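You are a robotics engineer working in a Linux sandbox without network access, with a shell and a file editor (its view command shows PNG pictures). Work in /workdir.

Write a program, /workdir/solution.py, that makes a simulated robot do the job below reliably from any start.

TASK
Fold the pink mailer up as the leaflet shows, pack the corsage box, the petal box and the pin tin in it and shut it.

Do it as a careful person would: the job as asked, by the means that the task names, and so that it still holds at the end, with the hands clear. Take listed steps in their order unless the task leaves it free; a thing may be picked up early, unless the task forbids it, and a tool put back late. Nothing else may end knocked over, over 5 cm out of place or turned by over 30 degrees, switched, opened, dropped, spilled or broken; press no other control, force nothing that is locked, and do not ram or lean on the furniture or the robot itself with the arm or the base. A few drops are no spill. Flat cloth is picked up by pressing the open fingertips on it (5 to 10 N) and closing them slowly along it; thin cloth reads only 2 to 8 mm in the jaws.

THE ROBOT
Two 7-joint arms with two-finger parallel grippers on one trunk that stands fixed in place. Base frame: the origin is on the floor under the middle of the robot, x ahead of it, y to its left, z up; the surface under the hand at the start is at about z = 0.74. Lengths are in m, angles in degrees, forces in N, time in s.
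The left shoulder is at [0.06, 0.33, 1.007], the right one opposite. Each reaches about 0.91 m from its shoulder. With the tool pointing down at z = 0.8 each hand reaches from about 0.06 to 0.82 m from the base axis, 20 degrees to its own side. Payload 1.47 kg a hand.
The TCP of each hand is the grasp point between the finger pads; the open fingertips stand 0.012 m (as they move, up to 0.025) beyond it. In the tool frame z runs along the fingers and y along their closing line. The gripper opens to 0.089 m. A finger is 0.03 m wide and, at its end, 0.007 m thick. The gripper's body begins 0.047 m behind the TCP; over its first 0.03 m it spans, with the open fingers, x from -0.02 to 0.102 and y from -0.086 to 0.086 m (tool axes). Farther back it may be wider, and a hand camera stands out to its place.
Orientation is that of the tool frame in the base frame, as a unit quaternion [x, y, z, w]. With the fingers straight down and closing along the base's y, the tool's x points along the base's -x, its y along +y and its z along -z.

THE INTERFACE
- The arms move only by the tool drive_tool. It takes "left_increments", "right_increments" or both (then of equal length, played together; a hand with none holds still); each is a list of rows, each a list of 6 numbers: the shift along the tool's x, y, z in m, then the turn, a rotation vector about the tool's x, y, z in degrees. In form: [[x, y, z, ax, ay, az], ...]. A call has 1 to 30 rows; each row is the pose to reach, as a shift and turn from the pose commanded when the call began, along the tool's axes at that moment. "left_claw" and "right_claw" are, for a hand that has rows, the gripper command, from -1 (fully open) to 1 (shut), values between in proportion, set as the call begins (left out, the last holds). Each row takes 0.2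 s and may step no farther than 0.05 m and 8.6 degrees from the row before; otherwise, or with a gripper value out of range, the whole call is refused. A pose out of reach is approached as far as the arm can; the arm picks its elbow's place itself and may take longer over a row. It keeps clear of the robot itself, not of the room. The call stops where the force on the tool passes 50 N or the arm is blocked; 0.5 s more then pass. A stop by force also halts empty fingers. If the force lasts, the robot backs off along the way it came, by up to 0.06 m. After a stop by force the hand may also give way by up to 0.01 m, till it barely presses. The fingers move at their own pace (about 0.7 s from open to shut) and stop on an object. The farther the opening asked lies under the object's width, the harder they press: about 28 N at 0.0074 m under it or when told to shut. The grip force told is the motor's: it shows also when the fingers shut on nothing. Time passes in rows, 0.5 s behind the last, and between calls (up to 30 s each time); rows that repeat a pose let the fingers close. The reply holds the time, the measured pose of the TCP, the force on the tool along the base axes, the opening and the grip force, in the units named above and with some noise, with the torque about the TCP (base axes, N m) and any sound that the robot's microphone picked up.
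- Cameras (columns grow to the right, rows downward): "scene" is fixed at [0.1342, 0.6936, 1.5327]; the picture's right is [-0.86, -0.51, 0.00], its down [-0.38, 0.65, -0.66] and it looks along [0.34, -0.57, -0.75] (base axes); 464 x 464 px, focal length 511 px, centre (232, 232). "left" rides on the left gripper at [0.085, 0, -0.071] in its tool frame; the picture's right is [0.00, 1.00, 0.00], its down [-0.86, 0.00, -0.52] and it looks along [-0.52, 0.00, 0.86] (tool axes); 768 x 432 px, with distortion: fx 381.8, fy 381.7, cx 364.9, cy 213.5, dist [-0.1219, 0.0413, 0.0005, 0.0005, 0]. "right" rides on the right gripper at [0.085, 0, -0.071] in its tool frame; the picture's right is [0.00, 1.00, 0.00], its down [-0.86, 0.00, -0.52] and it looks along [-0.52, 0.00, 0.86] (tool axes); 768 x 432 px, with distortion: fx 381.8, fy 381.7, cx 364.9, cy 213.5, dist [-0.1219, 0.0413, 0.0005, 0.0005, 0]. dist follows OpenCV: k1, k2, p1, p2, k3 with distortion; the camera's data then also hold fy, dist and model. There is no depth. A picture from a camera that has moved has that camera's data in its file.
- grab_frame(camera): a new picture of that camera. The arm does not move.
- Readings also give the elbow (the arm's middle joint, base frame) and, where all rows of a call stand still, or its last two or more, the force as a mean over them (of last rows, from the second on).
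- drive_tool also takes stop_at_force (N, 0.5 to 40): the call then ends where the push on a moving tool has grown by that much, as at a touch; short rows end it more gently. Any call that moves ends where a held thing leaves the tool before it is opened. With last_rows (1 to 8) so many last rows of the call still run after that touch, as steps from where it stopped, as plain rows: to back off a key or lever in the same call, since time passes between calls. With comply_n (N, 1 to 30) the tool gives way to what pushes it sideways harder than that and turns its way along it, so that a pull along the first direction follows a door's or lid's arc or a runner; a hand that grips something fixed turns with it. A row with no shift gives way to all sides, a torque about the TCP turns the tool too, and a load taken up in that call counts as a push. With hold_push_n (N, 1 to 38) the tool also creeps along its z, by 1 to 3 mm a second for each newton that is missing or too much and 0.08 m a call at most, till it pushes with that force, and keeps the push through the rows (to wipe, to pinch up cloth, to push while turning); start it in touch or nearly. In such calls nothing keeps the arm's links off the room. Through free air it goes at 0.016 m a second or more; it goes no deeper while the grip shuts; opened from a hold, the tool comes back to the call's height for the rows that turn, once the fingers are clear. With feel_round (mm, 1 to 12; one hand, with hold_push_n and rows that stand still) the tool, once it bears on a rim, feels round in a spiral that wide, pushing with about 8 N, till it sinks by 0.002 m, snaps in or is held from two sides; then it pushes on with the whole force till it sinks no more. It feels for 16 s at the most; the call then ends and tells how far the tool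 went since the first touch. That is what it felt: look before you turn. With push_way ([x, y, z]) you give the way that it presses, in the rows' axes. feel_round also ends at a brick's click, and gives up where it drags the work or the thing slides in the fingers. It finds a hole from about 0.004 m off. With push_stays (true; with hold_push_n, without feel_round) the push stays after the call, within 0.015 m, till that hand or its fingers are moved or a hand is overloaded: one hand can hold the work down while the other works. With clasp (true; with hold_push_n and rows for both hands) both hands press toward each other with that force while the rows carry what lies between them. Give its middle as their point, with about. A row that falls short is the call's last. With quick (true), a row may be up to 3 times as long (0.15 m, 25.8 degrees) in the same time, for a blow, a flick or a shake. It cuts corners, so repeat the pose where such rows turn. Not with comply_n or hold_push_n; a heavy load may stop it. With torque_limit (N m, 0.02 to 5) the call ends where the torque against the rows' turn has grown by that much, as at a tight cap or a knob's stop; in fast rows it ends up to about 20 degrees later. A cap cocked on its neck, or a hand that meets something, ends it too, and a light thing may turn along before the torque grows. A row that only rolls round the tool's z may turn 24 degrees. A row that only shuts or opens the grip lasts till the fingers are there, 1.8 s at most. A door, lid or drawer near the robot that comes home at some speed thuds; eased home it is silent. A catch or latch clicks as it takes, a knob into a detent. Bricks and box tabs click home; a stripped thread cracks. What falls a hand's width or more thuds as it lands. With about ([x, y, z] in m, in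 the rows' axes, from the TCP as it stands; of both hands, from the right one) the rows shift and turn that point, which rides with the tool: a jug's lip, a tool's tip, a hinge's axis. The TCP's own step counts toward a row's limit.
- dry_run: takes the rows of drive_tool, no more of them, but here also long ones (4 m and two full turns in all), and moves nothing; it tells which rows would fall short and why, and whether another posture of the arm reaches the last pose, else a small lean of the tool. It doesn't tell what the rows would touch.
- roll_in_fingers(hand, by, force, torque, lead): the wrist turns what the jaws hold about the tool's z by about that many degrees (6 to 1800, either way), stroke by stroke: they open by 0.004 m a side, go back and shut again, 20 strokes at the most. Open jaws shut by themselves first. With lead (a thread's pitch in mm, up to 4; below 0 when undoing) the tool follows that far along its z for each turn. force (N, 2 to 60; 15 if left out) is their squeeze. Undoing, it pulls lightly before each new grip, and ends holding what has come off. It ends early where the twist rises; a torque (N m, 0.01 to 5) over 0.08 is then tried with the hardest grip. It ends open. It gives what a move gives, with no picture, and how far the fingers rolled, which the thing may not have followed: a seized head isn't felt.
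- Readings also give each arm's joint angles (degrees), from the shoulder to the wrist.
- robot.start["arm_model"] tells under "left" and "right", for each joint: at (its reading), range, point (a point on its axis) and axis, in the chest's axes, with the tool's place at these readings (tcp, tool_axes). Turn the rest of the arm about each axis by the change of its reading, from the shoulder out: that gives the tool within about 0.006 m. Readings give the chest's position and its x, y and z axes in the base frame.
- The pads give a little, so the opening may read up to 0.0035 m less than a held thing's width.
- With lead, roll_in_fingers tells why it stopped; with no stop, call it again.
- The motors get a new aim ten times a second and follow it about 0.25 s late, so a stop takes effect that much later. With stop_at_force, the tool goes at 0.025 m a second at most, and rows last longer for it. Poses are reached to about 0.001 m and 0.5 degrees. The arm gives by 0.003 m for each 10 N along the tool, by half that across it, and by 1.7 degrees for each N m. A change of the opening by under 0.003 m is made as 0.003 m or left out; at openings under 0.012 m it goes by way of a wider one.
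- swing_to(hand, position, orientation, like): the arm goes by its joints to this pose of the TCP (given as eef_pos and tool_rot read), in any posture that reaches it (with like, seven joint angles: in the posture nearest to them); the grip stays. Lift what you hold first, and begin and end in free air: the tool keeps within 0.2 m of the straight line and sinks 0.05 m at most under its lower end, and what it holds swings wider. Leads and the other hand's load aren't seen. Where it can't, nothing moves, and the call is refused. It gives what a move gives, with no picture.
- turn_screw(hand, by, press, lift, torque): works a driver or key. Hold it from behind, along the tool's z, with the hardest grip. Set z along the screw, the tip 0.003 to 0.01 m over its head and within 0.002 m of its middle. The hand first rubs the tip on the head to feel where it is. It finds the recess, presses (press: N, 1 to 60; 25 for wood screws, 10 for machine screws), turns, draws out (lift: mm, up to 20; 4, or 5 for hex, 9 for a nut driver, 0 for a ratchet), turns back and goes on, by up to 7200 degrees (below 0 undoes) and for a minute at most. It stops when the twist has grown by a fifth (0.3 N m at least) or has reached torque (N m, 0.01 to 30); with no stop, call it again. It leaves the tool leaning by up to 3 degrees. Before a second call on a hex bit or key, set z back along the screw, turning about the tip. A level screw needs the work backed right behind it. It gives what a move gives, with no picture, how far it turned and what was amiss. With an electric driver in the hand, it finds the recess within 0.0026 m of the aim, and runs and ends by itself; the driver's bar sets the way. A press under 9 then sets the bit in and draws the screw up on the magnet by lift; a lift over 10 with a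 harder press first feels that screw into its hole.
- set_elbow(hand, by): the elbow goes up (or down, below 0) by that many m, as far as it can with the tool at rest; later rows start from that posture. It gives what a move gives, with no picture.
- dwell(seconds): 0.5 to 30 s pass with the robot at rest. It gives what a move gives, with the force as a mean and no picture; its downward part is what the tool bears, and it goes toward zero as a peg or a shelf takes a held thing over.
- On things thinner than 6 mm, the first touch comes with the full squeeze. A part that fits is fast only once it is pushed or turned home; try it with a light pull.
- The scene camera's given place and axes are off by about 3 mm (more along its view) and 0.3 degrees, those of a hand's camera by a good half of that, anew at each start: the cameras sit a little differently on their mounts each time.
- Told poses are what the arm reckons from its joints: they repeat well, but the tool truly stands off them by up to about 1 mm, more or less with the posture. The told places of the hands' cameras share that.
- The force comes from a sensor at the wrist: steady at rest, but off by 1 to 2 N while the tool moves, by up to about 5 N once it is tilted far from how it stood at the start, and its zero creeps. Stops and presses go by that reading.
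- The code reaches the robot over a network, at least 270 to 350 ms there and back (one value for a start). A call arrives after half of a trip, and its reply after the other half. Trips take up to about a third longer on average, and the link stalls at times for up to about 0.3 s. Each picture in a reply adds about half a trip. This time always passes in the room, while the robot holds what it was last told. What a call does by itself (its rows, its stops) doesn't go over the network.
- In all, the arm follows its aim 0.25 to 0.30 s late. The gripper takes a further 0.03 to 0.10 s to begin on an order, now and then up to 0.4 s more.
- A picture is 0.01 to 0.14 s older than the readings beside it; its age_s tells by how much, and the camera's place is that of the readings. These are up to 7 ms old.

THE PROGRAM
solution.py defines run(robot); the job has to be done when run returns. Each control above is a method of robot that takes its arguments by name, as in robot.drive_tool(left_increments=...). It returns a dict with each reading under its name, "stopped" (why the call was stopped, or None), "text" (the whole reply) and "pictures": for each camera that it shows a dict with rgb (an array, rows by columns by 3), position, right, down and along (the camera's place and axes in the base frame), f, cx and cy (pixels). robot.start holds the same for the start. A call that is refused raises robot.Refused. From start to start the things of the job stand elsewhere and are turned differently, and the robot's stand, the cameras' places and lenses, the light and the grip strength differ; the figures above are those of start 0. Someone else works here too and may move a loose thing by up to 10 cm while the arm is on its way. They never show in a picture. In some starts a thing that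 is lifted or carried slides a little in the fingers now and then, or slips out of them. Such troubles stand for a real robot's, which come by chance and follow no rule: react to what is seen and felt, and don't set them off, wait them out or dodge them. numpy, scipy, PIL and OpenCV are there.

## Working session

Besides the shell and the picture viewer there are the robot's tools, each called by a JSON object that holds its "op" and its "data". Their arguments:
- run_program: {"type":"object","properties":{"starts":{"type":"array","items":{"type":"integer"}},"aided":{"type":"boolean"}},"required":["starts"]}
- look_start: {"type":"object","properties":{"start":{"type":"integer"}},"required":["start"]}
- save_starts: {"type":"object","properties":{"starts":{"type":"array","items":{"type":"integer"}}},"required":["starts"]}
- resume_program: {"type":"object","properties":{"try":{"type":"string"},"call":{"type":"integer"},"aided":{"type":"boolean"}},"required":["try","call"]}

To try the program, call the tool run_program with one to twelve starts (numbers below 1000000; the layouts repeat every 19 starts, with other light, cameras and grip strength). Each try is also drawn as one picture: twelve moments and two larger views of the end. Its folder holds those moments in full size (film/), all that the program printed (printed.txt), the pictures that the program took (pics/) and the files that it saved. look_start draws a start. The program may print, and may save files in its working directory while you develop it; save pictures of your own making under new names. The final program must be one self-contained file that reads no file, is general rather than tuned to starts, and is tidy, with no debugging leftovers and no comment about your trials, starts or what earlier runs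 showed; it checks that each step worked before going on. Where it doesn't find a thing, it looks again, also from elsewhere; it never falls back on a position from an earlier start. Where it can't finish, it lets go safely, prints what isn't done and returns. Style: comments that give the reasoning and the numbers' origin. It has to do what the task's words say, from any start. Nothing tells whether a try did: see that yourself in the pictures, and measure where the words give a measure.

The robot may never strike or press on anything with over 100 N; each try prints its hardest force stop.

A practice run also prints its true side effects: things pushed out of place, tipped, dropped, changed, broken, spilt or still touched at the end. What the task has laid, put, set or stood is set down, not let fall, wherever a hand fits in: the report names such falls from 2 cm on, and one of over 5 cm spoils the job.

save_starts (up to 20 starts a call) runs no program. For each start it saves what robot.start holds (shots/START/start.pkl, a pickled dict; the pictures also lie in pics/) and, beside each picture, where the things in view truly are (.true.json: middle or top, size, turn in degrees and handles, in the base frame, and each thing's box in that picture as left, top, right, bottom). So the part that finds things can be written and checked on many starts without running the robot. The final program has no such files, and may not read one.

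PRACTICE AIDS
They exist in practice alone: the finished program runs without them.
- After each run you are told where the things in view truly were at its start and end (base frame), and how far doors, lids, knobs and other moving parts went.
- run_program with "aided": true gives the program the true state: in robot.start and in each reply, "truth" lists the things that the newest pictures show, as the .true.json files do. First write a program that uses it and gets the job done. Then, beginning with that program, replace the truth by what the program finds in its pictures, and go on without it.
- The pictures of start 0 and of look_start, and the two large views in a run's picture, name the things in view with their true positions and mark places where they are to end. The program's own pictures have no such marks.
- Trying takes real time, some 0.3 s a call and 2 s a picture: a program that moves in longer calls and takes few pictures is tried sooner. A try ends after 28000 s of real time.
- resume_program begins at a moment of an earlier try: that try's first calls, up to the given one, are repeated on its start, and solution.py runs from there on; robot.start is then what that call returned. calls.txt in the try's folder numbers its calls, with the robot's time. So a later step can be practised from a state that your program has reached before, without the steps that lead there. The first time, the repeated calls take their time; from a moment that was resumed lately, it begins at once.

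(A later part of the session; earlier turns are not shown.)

```bash
cd /workdir; cat dev/base.py; cat dev/s3.py; cat dev/e9.py
```

```text
import math
import numpy as np
import cv2
from scipy.spatial.transform import Rotation as Rot

def rx(a): return Rot.from_euler('x', a, degrees=True).as_matrix()
def ry(a): return Rot.from_euler('y', a, degrees=True).as_matrix()
def rz(a): return Rot.from_euler('z', a, degrees=True).as_matrix()
def V(*a): return np.array(a, float)
def cs(a): return V(math.cos(math.radians(a)), math.sin(math.radians(a)))
DOWN0 = np.diag([1., -1, -1])
OPEN = 0.0889
HANDS = ('left', 'right')
def tip_z(w): return -0.0299 + math.sqrt(0.055**2 - (w / 2 - 0.009)**2)
def claw_for(w): return float(np.clip(1 - 2 * w / OPEN, -1, 1))

class Pose:
    """point `at` (tool frame) is at p; az = heading of the camera side; lean = where the wrist leans (deg)."""
    def __init__(self, p, az, lean=(0, 0), at=(0, 0, 0)):
        self.p, self.az, self.lean, self.at = V(*p), float(az), V(*lean), V(*at)
        self.R = Rot.from_rotvec([-self.lean[1], self.lean[0], 0], degrees=True).as_matrix() @ rz(self.az) @ DOWN0
        self.tcp = self.p - self.R @ self.at
    def about(self, at): return Pose(self.tcp + self.R @ V(*at), self.az, self.lean, at)
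    def moved(self, d): return Pose(self.p + V(*d), self.az, self.lean, self.at)
    def toward(self, b, s):
        a = self.about(b.at)
        return Pose(a.p + s * (b.p - a.p), a.az + s * (b.az - a.az), a.lean + s * (b.lean - a.lean), b.at)
    def turned(self, axis, angle, point):
        Q = Rot.from_rotvec(np.asarray(axis, float) * angle, degrees=True).as_matrix()
        return Pose.of(point + Q @ (self.tcp - point), Q @ self.R, self.az + angle * axis[2]).about(self.at)
    def put(self, p, at): return Pose(p, self.az, self.lean, at)
    @staticmethod
    def of(tcp, R, az_near):
        up = -R[:, 2]; s = math.hypot(up[0], up[1])
        lean = up[:2] / max(s, 1e-9) * math.degrees(math.atan2(s, up[2]))
        x = Rot.from_rotvec([-lean[1], lean[0], 0], degrees=True).as_matrix().T @ R[:, 0]
        az = math.degrees(math.atan2(x[1], x[0]))
        return Pose(tcp, az_near + (az - az_near + 180) % 360 - 180, lean)

class Frame:
    def __init__(self, x, y, psi, z=0.74):
        self.o, self.psi, self.R = V(x, y, z), psi, rz(psi)
    def pt(self, *p): return self.o + self.R @ V(*p)
    def vec(self, *d): return self.R @ V(*d)
    def local(self, p): return (np.asarray(p) - self.o) @ self.R
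    def pose(self, p, az, lean=(0, 0), at=(0, 0, 0)):
        return Pose(self.pt(*p), az + self.psi, self.R[:2, :2] @ V(*lean), at)

def turn_between(A, B): return math.degrees(Rot.from_matrix(A.T @ B).magnitude())

class Rig:
    hide = ()
    def __init__(self, robot):
        self.r = robot
        self.last = robot.start
        self.cmd = {}
        for h in HANDS: self.sync(h)
    def pose(self, h):
        p = V(*self.last[h + '_eef_pos'])
        s = 1 if h == 'left' else -1
        q = self.last[h + '_joint angles']
        near = self.cmd[h].az if h in self.cmd else math.degrees(math.atan2(p[1] - s * 0.33, p[0] - 0.06)) + s * q[6]
        return Pose.of(p, Rot.from_quat(self.last[h + '_tool_rot']).as_matrix(), near)
    def sync(self, h): self.cmd[h] = self.pose(h).about(self.cmd[h].at if h in self.cmd else (0, 0, 0))
    def force(self, h): return np.array(self.last[h + '_force'], float)
    def play(self, paths, claws=None, **kw):
        n = max(len(v) for v in paths.values())
        paths = {h: list(v) + [v[-1]] * (n - len(v)) for h, v in paths.items()}
        for i in range(0, n, 30):
            args = dict(kw)
            for h, v in paths.items():
                c = self.cmd[h]
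                args[h + '_increments'] = [[float(x) for x in np.r_[c.R.T @ (b.tcp - c.tcp), Rot.from_matrix(c.R.T @ b.R).as_rotvec(degrees=True)]] for b in v[i:i + 30]]
                if claws and h in claws: args[h + '_claw'] = float(claws[h])
            self.last = self.r.drive_tool(**args)
            for l in self.last['text'].split('\n'):
                if l.strip() and 'joints allow' not in l and not l.startswith(('left_', 'right_', 'time', 'chest', 'truth', 'stopped', 'stops so far')): print('   >>', l[:260])
            for h, v in paths.items():
                self.cmd[h] = v[i:i + 30][-1]
            if self.last['stopped'] or 'out of reach' in self.last['text']:
                if self.last['stopped'] and 'as much as was asked' not in self.last['stopped']: print('stopped:', self.last['stopped'])
                for h in paths: self.sync(h)
                break
        return self.last
    def settle(self, h):
        self.go(h, self.cmd[h].moved((0, 0, 0.003))); self.sync(h)
    def line(self, a, b, step=0.04, turn=8.0):
        n = max(1, math.ceil(np.linalg.norm(b.tcp - a.tcp) / step), math.ceil(abs(b.az - a.az) / turn))
        while True:
            out = [a.toward(b, k / n) for k in range(n + 1)]
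            if all(np.linalg.norm(u.tcp - v.tcp) <= step + 1e-6 and turn_between(u.R, v.R) <= turn + 1e-6 for u, v in zip(out, out[1:])):
                return out[1:]
            n += 1
    def route(self, h, pts, step=0.04, turn=8.0):
        out = []; a = self.cmd[h]
        for b in pts:
            out += self.line(a, b, step, turn); a = b
        return out
    def go(self, h, *pts, step=0.04, turn=8.0, claw=None, **kw):
        return self.play({h: self.route(h, pts, step, turn)}, None if claw is None else {h: claw}, **kw)
    def both(self, L, R, step=0.04, turn=8.0, claws=None, **kw):
        return self.play({'left': self.route('left', L, step, turn), 'right': self.route('right', R, step, turn)}, claws, **kw)

    # ---- debugging
    def show(self, tag, M, hands=HANDS, at=None):
        s = '%-10s t=%.1f' % (tag, self.last['time'])
        for h in hands:
            c = self.cmd[h]; m = self.pose(h).about(c.at)
            s += ' | %s p=%s e=%s F=%s w=%.1f' % (h[0], np.round(M.local(m.p) * 1000, 1), np.round(M.R.T @ (m.p - c.p) * 1000, 1), np.round(M.R.T @ self.force(h), 1), self.last[h + '_opening'] * 1000)
        for k in self.last:
            if 'sound' in k or 'click' in k or 'leant' in k or 'short' in k: s += ' ## %s %s' % (k, self.last[k])
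        s += ' | ' + self.angles(self.last.get('truth', []))
        print(s)
    def angles(self, T):
        ab = lambda n: ''.join(w[0] for w in n.split()[2:]).upper() if n != 'pink mailer lid' else 'lid'
        return ' '.join('%s=%.1f' % (ab(t['name']), t['now']) for t in sorted(T, key=lambda t: t['name']) if 'now' in t and abs(t['now']) > 0.3 and ab(t['name']) not in self.hide)
    def joints(self):
        print('   q', *[(np.round(self.last[h + '_joint angles']).astype(int).tolist(), np.round(self.last[h + '_elbow'], 2).tolist()) for h in HANDS])
    def truth(self, *cams, quiet=False):
        T = {}
        for c in cams:
            r = self.r.grab_frame(camera=c)
            for t in r.get('truth', []): T[t['name'].replace('pink mailer ', '')] = t
        ab = lambda n: ''.join(w[0] for w in n.split()).upper() if n != 'lid' else 'lid'
        if not quiet:
            m = T.get('pink mailer')
            print('   T', (m['centre'], m['yaw'], m['tilt']) if m else None, ' '.join('%s=%.0f' % (ab(n), t['now']) for n, t in sorted(T.items()) if 'now' in t and abs(t['now']) > 0.4))
        return T
def ang(g, n):
    for t in g.last['truth']:
        if t['name'] == 'pink mailer ' + n: return t['now']
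def frame(T):
    if isinstance(T, list): T = {t['name']: t for t in T}
    c = T['pink mailer']['centre']; return Frame(c[0], c[1], (T['pink mailer']['yaw'] + 270) % 360 - 180)
def where(g):
    for t in g.last.get('truth', []):
        if t['name'] == 'pink mailer': return t['centre'], (t['yaw'] + 270) % 360 - 180, t['tilt']
ITEMS = {'corsage box': (0.05, 0.02, -0.038, 0), 'petal box': (0.045, 0.018, 0.023, 1), 'pin tin': (0.045, 0.017, 0.053, None)}
def pack(g, M, name, c, yaw):
    h = 'right'; wid, hei, y, y2 = ITEMS[name]
    head = math.degrees(math.atan2(c[1] + 0.33, c[0] - 0.06))
    az = head - 30 + (yaw - head + 30) % 180
    at = (0, 0, tip_z(wid)); up = hei - 0.011
    G = Pose((c[0], c[1], 0.746 + up), az, (0, 0), at)
    g.go(h, G.moved((0, 0, 0.12)), G.moved((0, 0, 0.03)), claw=claw_for(wid + 0.018))
    g.go(h, G, step=0.01)
    g.play({h: [G]}, {h: claw_for(wid - 0.008)}); g.show('grip', M, [h])
    D = M.pose((0.002 if y2 is not None else -0.008, y, 0.003 + up), 180 if y2 is not None else 90, (0, 0), at)
    g.go(h, G.moved((0, 0, 0.1)), D.put(M.pt(-0.02, -0.24, 0.12), at), D.moved((0, 0, 0.1)), D.moved((0, 0, 0.012)), step=0.03)
    g.go(h, D.moved((0, 0, -0.002)), step=0.002, stop_at_force=3); g.show('set', M, [h])
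    c = g.cmd[h]
    g.play({h: [c] * 3 + g.route(h, [c.moved((0, 0, 0.03))], 0.01)}, {h: claw_for(wid + 0.007)})
    if y2:
        F = lambda y, z: M.pose((0.002, y + 0.007, z), 180, (0, -6), TIP)
        g.go(h, F(0.03, 0.045), F(0.03, 0.045), F(0.053, 0.04), F(0.053, 0.014), step=0.01, claw=1)
        g.go(h, F(0.023, 0.014), F(0.032, 0.014), step=0.005)
    g.go(h, g.cmd[h].moved((-0.01, 0, 0.11)))
    T = g.truth(h, quiet=True)
    print(name, [(np.round(M.local(T[n]['centre']) * 1000), T[n]['yaw'], T[n]['tilt']) for n in ITEMS if n in T], where(g))
HINGE = (0.0635, 0, 0.0645)
def lid_pose(M, A, x, y, u, az, lean, at):
    """pose given for an upright lid (x behind it, u above its hinge), turned to the lid's angle A"""
    return M.pose((HINGE[0] + x, y, HINGE[2] + u), az, lean, at).turned(M.vec(0, 1, 0), 90 - A, M.pt(*HINGE))
def fold_poses(M, A, s, part):
    def Q(x, t, back, w):
        at = (0, s * w / 2, tip_z(w))
        if part == 'flap': return lid_pose(M, A, x, s * 0.0, 0.12 + t, -90 * s, (0.3 * back, 20 * s), at)
        return lid_pose(M, A, x, s * (0.092 + t), 0.072 if s > 0 else 0.06, -90 * s, (0, 75 * s), at).turned(V(0, 0, -s), back, M.pt(HINGE[0] + x, s * (0.092 + t), 0))
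    return Q
W_ROLL = 0.051
def fold_path(Q):
    w = W_ROLL
    arc = lambda a: Q(-0.039 * cs(a)[1] + 0.014 * cs(a)[0], 0.037 * cs(a)[0] + 0.004 * cs(a)[1], 15 * (1 - a / 90), w)
    return [Q(0.028, 0.08, 15, w), Q(0.028, 0.04, 15, w)], [arc(a) for a in range(0, 91, 15)] + [Q(-0.039, -0.011, 0, w)]
def fold(g, M, A, s, part):
    h = HAND[s]; Q = fold_poses(M, A, s, part)
    come, roll = fold_path(Q)
    g.go(h, *come, claw=claw_for(W_ROLL)); g.joints(); g.truth(h, quiet=True)
    g.go(h, *roll, step=0.007); g.show('rolled', M)
    w = 0.036
    g.play({h: [Q(0.003 - w, -0.011, 0, w)] * 3 + g.line(Q(0.003 - w, -0.011, 0, w), Q(0.003 - w, -0.033, 0, w), 0.006)}, {h: claw_for(w)}); g.show('down', M)
    for w in (0.018, 0, 0) if s < 0 else (0.022, 0.014):
        g.play({h: [Q(0.0015 - max(w, 0.007), -0.033, 0, max(w, 0.007))] * 3}, {h: claw_for(w)})
        if g.last[h + '_opening'] < 0.009: break
    g.show('flat', M)
def unfold(g, M, A, s, part):
    h = HAND[s]; Q = fold_poses(M, A, s, part)
    for w in (0.025, 0.045, 0.07)[part == 'flap':]: g.play({h: [Q(0.003 - w, -0.033, 0, w)] * 2}, {h: claw_for(w)})
    g.go(h, Q(0.008 - w, -0.03, 0, w), Q(0.008 - w, 0.06, 0, w), step=0.025); g.show('free', M, [])
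def hold_lid(g, M, A, s):
    h = HAND[s]; P = lambda y: lid_pose(M, A, -0.001, s * y, 0.034 + (y - 0.074) * 0.27, -90 * s, (0, 75 * s), TIP)
    g.go(h, P(0.2).moved((0, 0, 0.04)), P(0.17), claw=claw_for(0.045)); g.joints(); g.truth(h, quiet=True)
    g.go(h, P(0.074), step=0.015)
    g.play({h: [P(0.074)]}, {h: 1}); g.show('lid held', M, [h])
    return P
def hold_flap(g, M, A, s, y):
    h = HAND[s]; P = lambda u: lid_pose(M, A, 0, y + s * (u - 0.125) * 0.36, u, -90 * s, (0, 20 * s), TIP)
    g.go(h, P(0.21), P(0.195), claw=claw_for(0.05)); g.joints(); g.truth(h, quiet=True)
    g.go(h, P(0.125), step=0.015)
    g.play({h: [P(0.125)]}, {h: 1}); g.show('flap held', M, [h])
    return P
FINGER = np.array([(x, y, 0) for x in (-0.015, 0.015) for y in (-0.006, 0.006)] + [(x, y, -0.012) for x in (-0.011, 0.011) for y in (-0.013, 0.013)])
def touching(P, p, n): return P.put(p + n * (0.0015 + (FINGER @ (P.R.T @ -n)).max()), TIP)
def press_pose(M, s, z): return M.pose((-0.037, s * 0.091, z), 0, (0, 65 * s), TIP)
def push_pose(M, A, s=1):
    P = M.pose((0, 0, 0), 0, (np.interp(A, (85, 150), (14, 0)), s * np.interp(A, (110, 170), (50, 25))), TIP)
    e, n = M.vec(cs(A)[0], 0, cs(A)[1]), M.vec(cs(A)[1], 0, -cs(A)[0])
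    return touching(P, M.pt(*HINGE) + 0.092 * e + M.vec(0, s * np.interp(A, (105, 144), (0.03, -0.005)), 0), n)
def guide_pose(M, A, th):
    P = M.pose((0, 0, 0), 90, (-25, -48), TIP)
    dirn = lambda a: M.vec(cs(a)[0], 0, cs(a)[1])
    hinge = M.pt(*HINGE) + 0.12 * dirn(A) + M.vec(0, -0.028, 0)
    rho = min(0.04, (hinge[2] - M.o[2] - 0.086) / -dirn(A + th)[2])
    return touching(P, hinge + rho * dirn(A + th), dirn(A + th - 90))
def shut(g, M, A):
    g.go('left', push_pose(M, A).moved(M.vec(0.03, 0.13, 0.02)), push_pose(M, A).moved(M.vec(0.02, 0, 0)), claw=1); g.joints()
    for a0, a1 in ((A, 112), (112, 128), (128, 144)):
        g.go('left', *[push_pose(M, a) for a in np.linspace(a0, a1, 6)], step=0.01); g.show('A%d' % a1, M)
    G = guide_pose(M, 144, 55)
    g.go('right', g.cmd['right'].moved(M.vec(0, -0.02, 0.02)), G.moved(M.vec(-0.02, -0.09, 0.01)), G.moved(M.vec(-0.02, 0, 0.01)), step=0.03); g.joints(); g.truth('right', 'left')
    g.go('right', *[guide_pose(M, 144, t) for t in range(60, 111, 10)], step=0.005); g.show('guide', M); print(where(g))
    S = np.linspace(144, 158, 8)
    g.play({'left': [push_pose(M, a) for a in S], 'right': [guide_pose(M, a, np.interp(a, (150, 158), (110, 106))) for a in S]}); g.show('A158', M)
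    g.go('right', g.cmd['right'].moved(M.vec(-0.03, -0.01, 0.01)), g.cmd['right'].moved(M.vec(-0.04, -0.1, 0.05)), step=0.02)
    for a in (170, 176, 180, 183, 186):
        g.go('left', push_pose(M, a), step=0.003); g.show('A%d' % a, M, ['left'])
        if g.force('left')[2] > 22: break
    g.go('left', g.cmd['left'].moved((0, 0, 0.1)), step=0.02); g.show('up', M, []); g.truth('left', 'right', 'scene')
def press_wall(g, M, s):
    h = HAND[s]
    g.go(h, press_pose(M, s, 0.09).moved(M.vec(0, 0.08 * s, 0.04)), press_pose(M, s, 0.085), claw=1)
    g.go(h, press_pose(M, s, 0.06), step=0.002, stop_at_force=4)
    g.go(h, g.cmd[h].moved((0, 0, -0.006)), step=0.003); g.show('press', M, [h])
def tuck_pose(M, A, th):
    dirn = lambda a: M.vec(cs(a)[0], 0, cs(a)[1])
    P = M.pose((0, 0, 0), -90, (np.interp(th, (0, 60, 150), (12, 0, -12)), 15), TIP)
    return touching(P, M.pt(*HINGE) + 0.12 * dirn(A) + M.vec(0, -0.01, 0) + np.interp(th, (0, 60), (0.043, 0.038)) * dirn(A + th), dirn(A + th - 90))
def tuck(g, M, A):
    T = lambda th: tuck_pose(M, A, th)
    g.go('left', T(-25).moved((0, 0, 0.04)), T(-25), claw=1)
    g.go('left', *[T(t) for t in range(-15, 121, 15)], step=0.01); g.show('t120', M)
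    for t in (140, 150, 158): g.go('left', T(t - 5), T(t), step=0.005); g.show('t%d' % t, M)
    g.go('left', *[T(t) for t in range(140, 59, -20)], T(60).moved((0, 0, 0.03)), step=0.015); g.show('rest', M, [])
def run(robot):
    g = Rig(robot); g.hide = 'FW LIW LWT RIW RWT ROW LOW RFE LFE RBE LBE'.split()
    M = Frame(0.485, 0.196, 2); A = 84
    g.cmd['right'] = Pose.of(g.cmd['right'].tcp, g.cmd['right'].R, 0)
    g.cmd['left'] = Pose.of(g.cmd['left'].tcp, g.cmd['left'].R, -90)
    g.go('right', Pose((0.43, -0.05, 0.92), 60))
    P = take_front(g, M, 1); g.go('left', P.moved((-0.045, 0, 0)), step=0.01); let_front(g, M, 1)
    g.go('left', M.pose((-0.03, 0.3, 0.17), -90, (0, 50)))
    M = look(g, 'left', 'scene')
    for n, x in (('corsage box', 0.517), ('petal box', 0.432), ('pin tin', 0.347)):
        pack(g, M, n, (x, -0.177), -90)
    g.go('right', M.pose((-0.02, -0.22, 0.17), 90, (0, -45)))
    M = look(g, 'right', 'left', 'scene')
    g.go('left', M.pose((0.03, 0.15, 0.28), -90, (0, 25)))
    P = hold_flap(g, M, A, 1, -0.04)
    fold(g, M, A, -1, 'wing')
    g.play({'left': [P(0.125)] * 3 + g.route('left', [P(0.2)])}, {'left': claw_for(0.03)})
    tuck(g, M, A)
    g.go('left', M.pose((0.08, 0.18, 0.24), -90, (5, 50)))
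    fold(g, M, A, 1, 'wing')
    unfold(g, M, A, -1, 'wing')
    press_wall(g, M, -1)
    unfold(g, M, A, 1, 'wing')
    shut(g, M, A)
```

```bash
cd /workdir; cat dev/s1.py dev/s2.py; cat dev/e8.py; ls runs | tail -8
```

```text
TIP = (0, 0, tip_z(0))
EDGE = 0.207
def look(g, *cams):
    return frame(g.truth(*(cams or ('scene',))))
def stroke(g, M, N):
    d = N.pt(0.01, 0, 0) - M.pt(0.01, 0, 0); a = N.psi - M.psi
    k = min(1 / 0.62, 60 / max(abs(a), 1e-6), 0.15 / np.linalg.norm(d))
    d, a = d * k, a * k
    c = M.pt(0.01, 0, 0) - 0.19 * d
    def P(h, s, z):
        u = cs(a * (s - 0.5) + (90 if h == 'left' else -90))
        return Pose(c + s * d + V(0.095 * u[0], 0.095 * u[1], z), 0, (0, 0), TIP)
    g.both([P('left', 0, 0.06), P('left', 0, 0.006)], [P('right', 0, 0.06), P('right', 0, 0.006)], claws={'left': 1, 'right': 1})
    n = math.ceil((np.linalg.norm(d) + math.radians(abs(a)) * 0.095) / 0.006)
    g.play({h: [P(h, 0, z) for z in (0.004, 0.002, 0, -0.0015, -0.0015)] + [P(h, i / n, -0.0015) for i in range(1, n + 1)] for h in HANDS})
    g.both([g.cmd['left'].moved((0, 0, 0.06))], [g.cmd['right'].moved((0, 0, 0.06))])
def align(g):
    g.last = g.r.set_elbow(hand='right', by=0.2)
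    g.both([Pose((0.4, 0.25, 0.95), -90), Pose((0.4, 0.28, 0.93), 0)], [Pose((0.4, -0.1, 0.95), 90), Pose((0.4, 0.05, 0.93), 0)], claws={'left': 1, 'right': 1})
    N = Frame(EDGE + 0.1245 + 0.008, 0.2, 0)
    for i in range(4):
        M = look(g)
        if np.linalg.norm(M.o - N.o) < 0.008 and abs(M.psi) < 3.5: break
        stroke(g, M, N)
    return M
def front_pt(th, rho, out=0.0, y=0.0):
    c, s = cs(th)
    return (-0.0615 - rho * c - out * s, y, 0.0015 + rho * s - out * c)
def scoop(g, M):
    Y = -0.06; w = 0.03; gam = 15; over = 0.013
    F = Frame(EDGE - over + 0.1245, M.o[1], 0)
    hinge = F.pt(-0.0615, 0, 0.0015); ax = F.vec(0, 1, 0)
    G = lambda th: F.pose((-0.0615, Y, 0.0535), 90, (0, -gam)).turned(ax, th - 90, hinge)
    S = lambda th, tt, s: G(tt).put(F.pt(*front_pt(th, 0.063, 0.0015, Y)), (0, -w / 2, tip_z(w) - s))
    A = S(0, 52, 0.008)
    HL = lambda x, z: Pose(M.pt(x, -0.03, z), -45, (10, 10), TIP)
    g.both([HL(-0.025, 0.06), HL(-0.025, 0.008)], [A.moved((0.05, -0.1, 0.1)), A.moved((0, 0, 0.06)), A.moved((0, 0, 0.02))], claws={'right': claw_for(w)})
    g.go('right', A, step=0.004, stop_at_force=4)
    d = (M.o[0] - F.o[0]) / 0.6 + 0.008
    g.go('left', HL(-0.025, -0.001), HL(-0.025, -0.001).moved((-d, 0, 0)), step=0.003); g.show('slid', F); print(where(g))
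    g.go('right', *[S(*a) for a in ((8, 46, 0.009), (16, 40, 0.012), (28, 40, 0.022), (40, 40, 0.035))], step=0.004, turn=3); g.show('scooped', F)
    g.play({'right': g.line(g.cmd['right'], G(40), 0.004) + [G(40)] * 3}, {'right': 1}); g.show('grasp', F)
    g.go('left', g.cmd['left'].moved((0, 0, 0.02)), Pose(M.pt(0.1, 0.22, 0.15), -90, (0, 20), TIP))
    up = lambda th: G(th).moved((0, 0, 0.008 * min(1, (th - 40) / 50)))
    g.go('right', *[up(t) for t in range(45, 106, 5)], up(90)); g.show('rolled', F, ['right']); print(where(g))
    x0 = max(0.39, EDGE + 0.125)
    g.go('right', g.cmd['right'].moved((0, 0, 0.008)), g.cmd['right'].moved((x0 - F.o[0] - 0.01, 0, 0.008)), step=0.015); g.show('carried', F, ['right']); print(where(g))
    c = g.cmd['right']
    g.play({'right': [c] * 3 + g.route('right', [c.moved((0, 0, 0.06))])}, {'right': claw_for(0.04)}); g.show('open', F, [])
def crease_front(g, M, goal=157):
    HL = lambda z: M.pose((0.04, 0.0, z), -90, (20, 20), TIP)
    AT = (0, 0.006, tip_z(0))
    def F(th, rho=0.05):
        return M.pose(V(*front_pt(th, rho, 0.0015, -0.02)) + V(0, 0, 0.004 * np.clip((th - 100) / 40, 0, 1)), 90, (-np.clip(170 - th, 20, 35), -10), AT)
    g.both([HL(0.08), HL(0.012)], [F(30).moved((-0.02, 0, 0.07)), F(30).moved((-0.02, 0, 0.01)), F(30)], claws={'left': 1, 'right': 1})
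    g.go('left', HL(-0.001), step=0.003); g.show('press', M)
    at = 30
    for th in (130, 160, 170, 176, 182):
        g.go('right', *[F(t) for t in np.linspace(at, th, int((th - at) / 5) + 1)[1:]]); g.show('th%d' % th, M, ['right']); at = th
        if ang(g, 'front wall') > goal: break
    g.go('right', *[F(t) for t in np.arange(at - 10, 69, -10)], F(70).moved((0, 0, 0.06))); g.show('back', M, [])
    g.go('left', HL(0.01), HL(0.12)); print(where(g))
def pinch_front(g, M, hand='right', y=-0.05):
    s = 1 if hand == 'left' else -1
    P = M.pose((-0.0615, y, 0.045), -90 * s, (0, 25 * s))
    up = P.moved(-0.045 * P.R[:, 2])
    g.go(hand, up.moved((0, 0, 0.02)), up, claw=claw_for(0.045))
    g.go(hand, P, step=0.01)
    g.play({hand: [P]}, {hand: 1}); g.show('pinch', M, [hand])
    return P
def back_wall(g, M, P=None):
    if P is None: P = pinch_front(g, M)
    H = 0.17; ramp = math.degrees(math.asin(H / 0.3635))
    hinge = M.pt(-0.0615, 0, 0.0015); ax = M.vec(0, 1, 0)
    arm = lambda l, a: M.vec(l * cs(a)[0], 0, l * cs(a)[1])
    R = lambda h, tilt: P.turned(ax, tilt, hinge).moved((0, 0, h))
    def W(h, floor, wall, lid, back=0.0, down=0.0):
        lh = hinge + V(0, 0, h) + arm(0.123, floor) + arm(0.063, wall)
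        p = M.pose((0, 0, 0), 0, (0, 72)).moved(lh - M.o + M.vec(0.058, 0.092, 0))
        return p.moved(-(0.026 + back) * p.R[:, 2]).turned(ax, -lid, lh).moved((0, 0, -down))
    a = (H, -ramp, -ramp, -ramp)
    near = W(*a, back=0.055, down=0.018)
    g.both([near.moved((0, 0.02, 0.08))], [R(0.03, 0), R(H, 12)], step=0.03, claws={'left': claw_for(0.04)}); g.show('lifted', M); print(where(g)); g.joints()
    g.go('left', near); g.truth('left')
    g.go('left', W(*a, down=0.004), step=0.01); g.show('in', M); g.truth('left', 'scene')
    g.play({'left': [W(*a)]}, {'left': 1}); g.show('pinched', M); g.joints()
    def move(a, b, n):
        S = [V(*a) + (V(*b) - V(*a)) * k / n for k in range(1, n + 1)]
        g.play({'left': [W(*s) for s in S], 'right': [R(s[0], 12 * s[0] / H) for s in S]})
        g.show(str(b[2]), M); print('    ', where(g), g.last['left_torque'])
        return b
    a = move(a, (0.07, -3, 0, 2), 8)
    a = move(a, (0.0, 0, 40, 42), 10)
    a = move(a, (0.0, 0, 85, 85), 9); g.joints()
    for th in (120, 140, 150, 160, 170, 178):
        a = move(a, (0.0, 0, th, 85), max(3, int((th - a[2]) / 5)))
        if (ang(g, 'back wall') or 0) > 157: break
    g.joints(); g.truth('scene', 'left')
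    a = move(a, (0.0, 0, 90, 80), 10)
    c = g.cmd['left']
    g.play({'left': [c] * 3 + g.route('left', [c.moved(-0.06 * c.R[:, 2])])}, {'left': claw_for(0.04)}); g.show('open', M)
    g.truth('scene', 'left', 'right')
HAND = {1: 'left', -1: 'right'}
LIKE = {1: [-10, 0, 10, 120, 0, 70], -1: [-30, 10, 80, 110, -10, 70]}
def swing(g, s, P):
    h = HAND[s]; head = math.degrees(math.atan2(P.tcp[1] - s * 0.33, P.tcp[0] - 0.06))
    g.last = g.r.swing_to(hand=h, position=[float(x) for x in P.tcp], orientation=[float(x) for x in Rot.from_matrix(P.R).as_quat()], like=LIKE[s] + [s * (P.az - head)])
    g.cmd[h] = P; g.sync(h); g.joints()
def hold_pose(M, s): return M.pose((-0.0615, 0.056 * s, 0.052), -90 * s, (0, 35 * s))
def take_front(g, M, s):
    h = HAND[s]; P = hold_pose(M, s)
    up = P.moved((0, 0, 0.042))
    g.go(h, up.moved((0, 0, 0.04)), up, claw=claw_for(0.04))
    g.go(h, P, step=0.012)
    g.play({h: [P]}, {h: 1}); g.show('take', M, [h])
    return P
def let_front(g, M, s):
    h = HAND[s]; P = g.cmd[h]
    g.play({h: [P] * 3 + g.route(h, [P.moved((0, 0, 0.09))])}, {h: claw_for(0.03)})
EAR = {1: np.array([(-15, 15, 50), (0, 12, 50), (45, -8, 45), (90, -16, 32), (130, -18, 18), (165, -20, 10)], float),
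       -1: np.array([(-65, -10, 0), (0, -10, 5), (45, -6, 18), (90, 0, 22), (130, 8, 16), (165, 12, 10)], float)}
def ear_pose(M, end, s, a):
    K = EAR[end]; c, sn = cs(a)
    P = M.pose((0, 0, 0), -145 * s, (np.interp(a, K[:, 0], K[:, 1]), s * np.interp(a, K[:, 0], K[:, 2])), TIP)
    u, n = M.vec(-end * sn, s * c, 0), M.vec(-end * c, -s * sn, 0)
    h = 0.015 * abs(n @ P.R[:, 0]) + 0.006 * abs(n @ P.R[:, 1]) + 0.0015
    return P.put(M.pt(end * 0.0615, s * 0.0999, 0.019) + 0.036 * u - h * n, TIP)
def ear(g, M, end, s, goals):
    h = HAND[s]; a0 = EAR[end][0, 0]
    name = '%s %s ear' % (h, 'back' if end > 0 else 'front')
    A = ear_pose(M, end, s, a0)
    if end > 0: g.go(h, A.moved(M.vec(0.05, 0.07 * s, 0.07)), A.moved(M.vec(0.052, 0.04 * s, 0.015)), A.moved(M.vec(0.05, 0.006 * s, 0.0)), claw=1)
    else: g.go(h, A.moved((0, 0, 0.085)), A.moved((0, 0, 0.06)), claw=1)
    g.joints(); g.truth(h, quiet=True)
    g.go(h, A, step=0.015); g.show('in', M, [h])
    for a in goals:
        g.go(h, *[ear_pose(M, end, s, t) for t in np.linspace(a0, a, int(abs(a - a0) / 10) + 2)[1:]], step=0.012); g.show('a%d' % a, M, [h])
        a0 = a - 90
        g.go(h, *[ear_pose(M, end, s, t) for t in np.linspace(a, a0, 7)[1:]], step=0.015); print('     rest', ang(g, name), where(g))
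    c = g.cmd[h]
    g.go(h, c.moved(-0.02 * c.R[:, 2]), c.moved(-0.02 * c.R[:, 2] + V(0, 0, 0.07)))
def ears(g, M, s):
    ear(g, M, 1, s, (172,))
    ear(g, M, -1, s, (164,))
def flap_pose(M, s, a, rho, lean, w=0.0, x=-0.02):
    """inner finger's outer tip edge on the outside of the flap that stands at angle a"""
    c, sn = cs(a)
    return M.pose((x, s * (0.1032 + rho * c + 0.002 * sn), 0.0015 + rho * sn - 0.002 * c), 0, (-22, s * lean), (0, s * (w / 2 + 0.006), tip_z(w)))
def raise_flap(g, M, s, P, far_flat):
    h, o = HAND[s], HAND[-s]
    pivot, roll = (0.225, 11) if far_flat else (0.104, 13.5)
    R = lambda k: P.turned(M.vec(1, 0, 0), s * roll * k, M.pt(0, -s * pivot, 0))
    A = flap_pose(M, s, 20, 0.118, 52)
    out = A.moved(M.vec(0, 0.045 * s, 0.004))
    g.play({h: g.route(h, [out.moved((0, 0, 0.09)), out]), o: [R(k / 8) for k in range(9)]}, {h: 1}); g.show('lifted', M); print(where(g)); g.joints()
    g.go(h, A, step=0.02); T = g.truth(h); g.show('under', M, [h])
    F = lambda a: flap_pose(M, s, a, np.interp(a, (20, 60), (0.118, 0.095)), np.interp(a, (30, 90), (52, 25)))
    g.play({h: [F(20 + 2 * k) for k in range(1, 9)], o: [R(k / 8) for k in range(7, -1, -1)] + [P.moved((0, 0, -0.004))]}); g.show('down', M); print(where(g))
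    g.go(h, *[F(a) for a in range(40, 96, 5)], step=0.012); g.show('up', M); print(where(g))
    g.go(h, *[F(a) for a in range(85, 29, -10)], F(35).moved(M.vec(0, 0.04 * s, 0.0)), F(35).moved(M.vec(0, 0.05 * s, 0.07))); g.show('rest', M, [])
def nudge(g, M, s):
    h = HAND[s]
    N = lambda x, y=0.135: M.pose((x, s * y, 0.13), 0, (5, s * 45), TIP)
    g.go(h, N(0.06, 0.21).moved((0, 0, 0.03)), N(0.135, 0.19), N(0.135), claw=1)
    g.go(h, N(0.081), step=0.012); g.show('nudge', M, [h])
    g.go(h, N(0.105), N(0.105, 0.19), N(0.04, 0.22).moved((0, 0, 0.03)), step=0.025); g.show('nudged', M, [])
def roll_flap(g, M, s):
    h = HAND[s]; w = 0.046; X = -0.014
    Q = lambda y, z, lean, w=w: M.pose((X, s * y, z), 0, (-28, s * lean), (0, s * w / 2, tip_z(w)))
    arc = lambda a, lean: Q(0.1032 + 0.1 * cs(a)[0] + 0.009 * cs(a)[1], 0.0015 + 0.1 * cs(a)[1] - 0.004 * cs(a)[0], lean)
    top = lambda a, lean: Q(0.1 + 0.04 * cs(a)[0] + 0.008 * cs(a)[1], 0.07 + 0.034 * cs(a)[1], lean)
    A = arc(32, 38)
    g.go(h, A.moved(M.vec(0, 0.06 * s, 0.08)), A.moved(M.vec(0, 0.045 * s, 0.0)), claw=claw_for(w)); g.truth(h, quiet=True); g.joints()
    g.go(h, A, *[arc(a, np.interp(a, (32, 90), (38, 20))) for a in (45, 60, 75, 88)], step=0.012)
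    g.go(h, *[top(a, (180 - a) / 4.5) for a in range(105, 181, 15)], step=0.006); g.show('top', M, [h])
    g.go(h, Q(0.110 - w, 0.06, 0), Q(0.110 - w, 0.05, 0), Q(0.1065 - w, 0.026, 0), step=0.005); g.show('down', M, [h])
    if g.force(h)[2] > 18: return
    St = lambda w2, z: Q(0.1055 - max(w2, 0.0105), z, 0, max(w2, 0.0105))
    for w2, z in ((0.033, 0.026), (0.02, 0.028), (0, 0.031), (0, 0.034), (0, 0.037), (0, 0.04)):
        P = St(w2, z)
        g.play({h: [P] * 3}, {h: claw_for(w2)}); g.show('w%d' % (w2 * 1000), M, [h])
        if g.last[h + '_opening'] < 0.0115: break
    g.go(h, P.moved((0, 0, -0.016)), step=0.0015, stop_at_force=12); g.show('drag', M, [h])
    g.play({h: [g.cmd[h].moved((0, 0, 0.002))] * 3 + g.route(h, [P.moved((0, 0, 0.065))])}, {h: claw_for(0.025)}); g.show('off', M, [])
    T = lambda z: M.pose((0.008, s * 0.0998, z), 0, (-28, 0), TIP)
    g.go(h, T(0.095), T(0.095), T(0.082), step=0.01, claw=1)
    g.go(h, T(0.055), step=0.0015, stop_at_force=18); g.show('press', M, [h])
    g.go(h, T(0.12)); g.show('done', M, []); print(where(g))
def run(robot):
    g = Rig(robot)
    M = Frame(0.405, 0.193, 2)
    g.go('left', g.cmd['left'].moved((0, 0.05, 0.03)))
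    swing(g, 1, M.pose((0.1, 0.26, 0.14), -145, (10, 35)))
    P = g.cmd['right']
    g.go('right', P.moved((0.075, 0, 0)), step=0.015)
    let_front(g, M, -1)
    M = look(g, 'right'); P = take_front(g, M, -1); g.go('right', P.moved((0, 0, -0.003)))
    ears(g, M, 1)
    g.go('right', P); let_front(g, M, -1)
    g.go('right', M.pose((0.02, -0.22, 0.13), 145, (10, -35)))
    M = look(g, 'left', 'scene'); P = take_front(g, M, 1); g.go('left', P.moved((0, 0, -0.003)))
    ears(g, M, -1)
    g.go('right', M.pose((-0.05, -0.2, 0.15), 90, (-10, -30)))
    raise_flap(g, M, -1, P, True)
    g.go('left', P); let_front(g, M, 1)
    g.go('left', M.pose((-0.03, 0.22, 0.15), -60, (-10, 35)))
    g.go('right', M.pose((-0.06, -0.15, 0.17), 70, (-5, -35)))
    M = look(g, 'right', 'scene'); P = take_front(g, M, -1)
    raise_flap(g, M, 1, P, False)
    nudge(g, M, 1)
    roll_flap(g, M, 1)
    g.truth('scene', 'right', 'left')
def run(robot):
    g = Rig(robot)
    M = Frame(0.405, 0.192, 2)
    hinge = M.pt(-0.0615, 0, 0.0015); ax = M.vec(0, 1, 0)
    arm = lambda l, a: M.vec(l * cs(a)[0], 0, l * cs(a)[1])
    def W(wall, lid, back=0.0, r=0.052):
        lh = hinge + arm(0.123, 0) + arm(0.063, wall)
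        p = M.pose((0, 0, 0), 0, (0, 72)).moved(lh - M.o + M.vec(r, 0.092, 0))
        return p.moved(-(0.026 + back) * p.R[:, 2]).turned(ax, -lid, lh)
    def move(a, b):
        n = int(max(abs(a[0] - b[0]), abs(a[1] - b[1])) / 6) + 1
        g.play({'left': [W(*(V(*a) + (V(*b) - V(*a)) * k / n)) for k in range(1, n + 1)]}); g.show(str(b), M, ['left']); return b
    g.cmd['left'] = g.pose('left')
    a = move((160, 85), (90, 85))
    for d in (15, 30, 42):
        a = move(a, (82, 82 + d)); g.joints()
        a = move(a, (88, 78))
        g.play({'left': [W(*a)] * 3 + [W(*a, 0.02), W(*a, 0.045)]}, {'left': claw_for(0.05)})
        g.last = robot.dwell(seconds=3); T = g.truth('left', 'right')
        a = (T['back wall']['now'], T['back wall']['now'] + T['lid']['now'])
        g.go('left', W(*a, 0.045), W(*a), step=0.015); g.play({'left': [W(*a)]}, {'left': 1})
032_start0
033_start0
034_start0
035_start0
036_start0
037_start0
038_start0
039_start0
```

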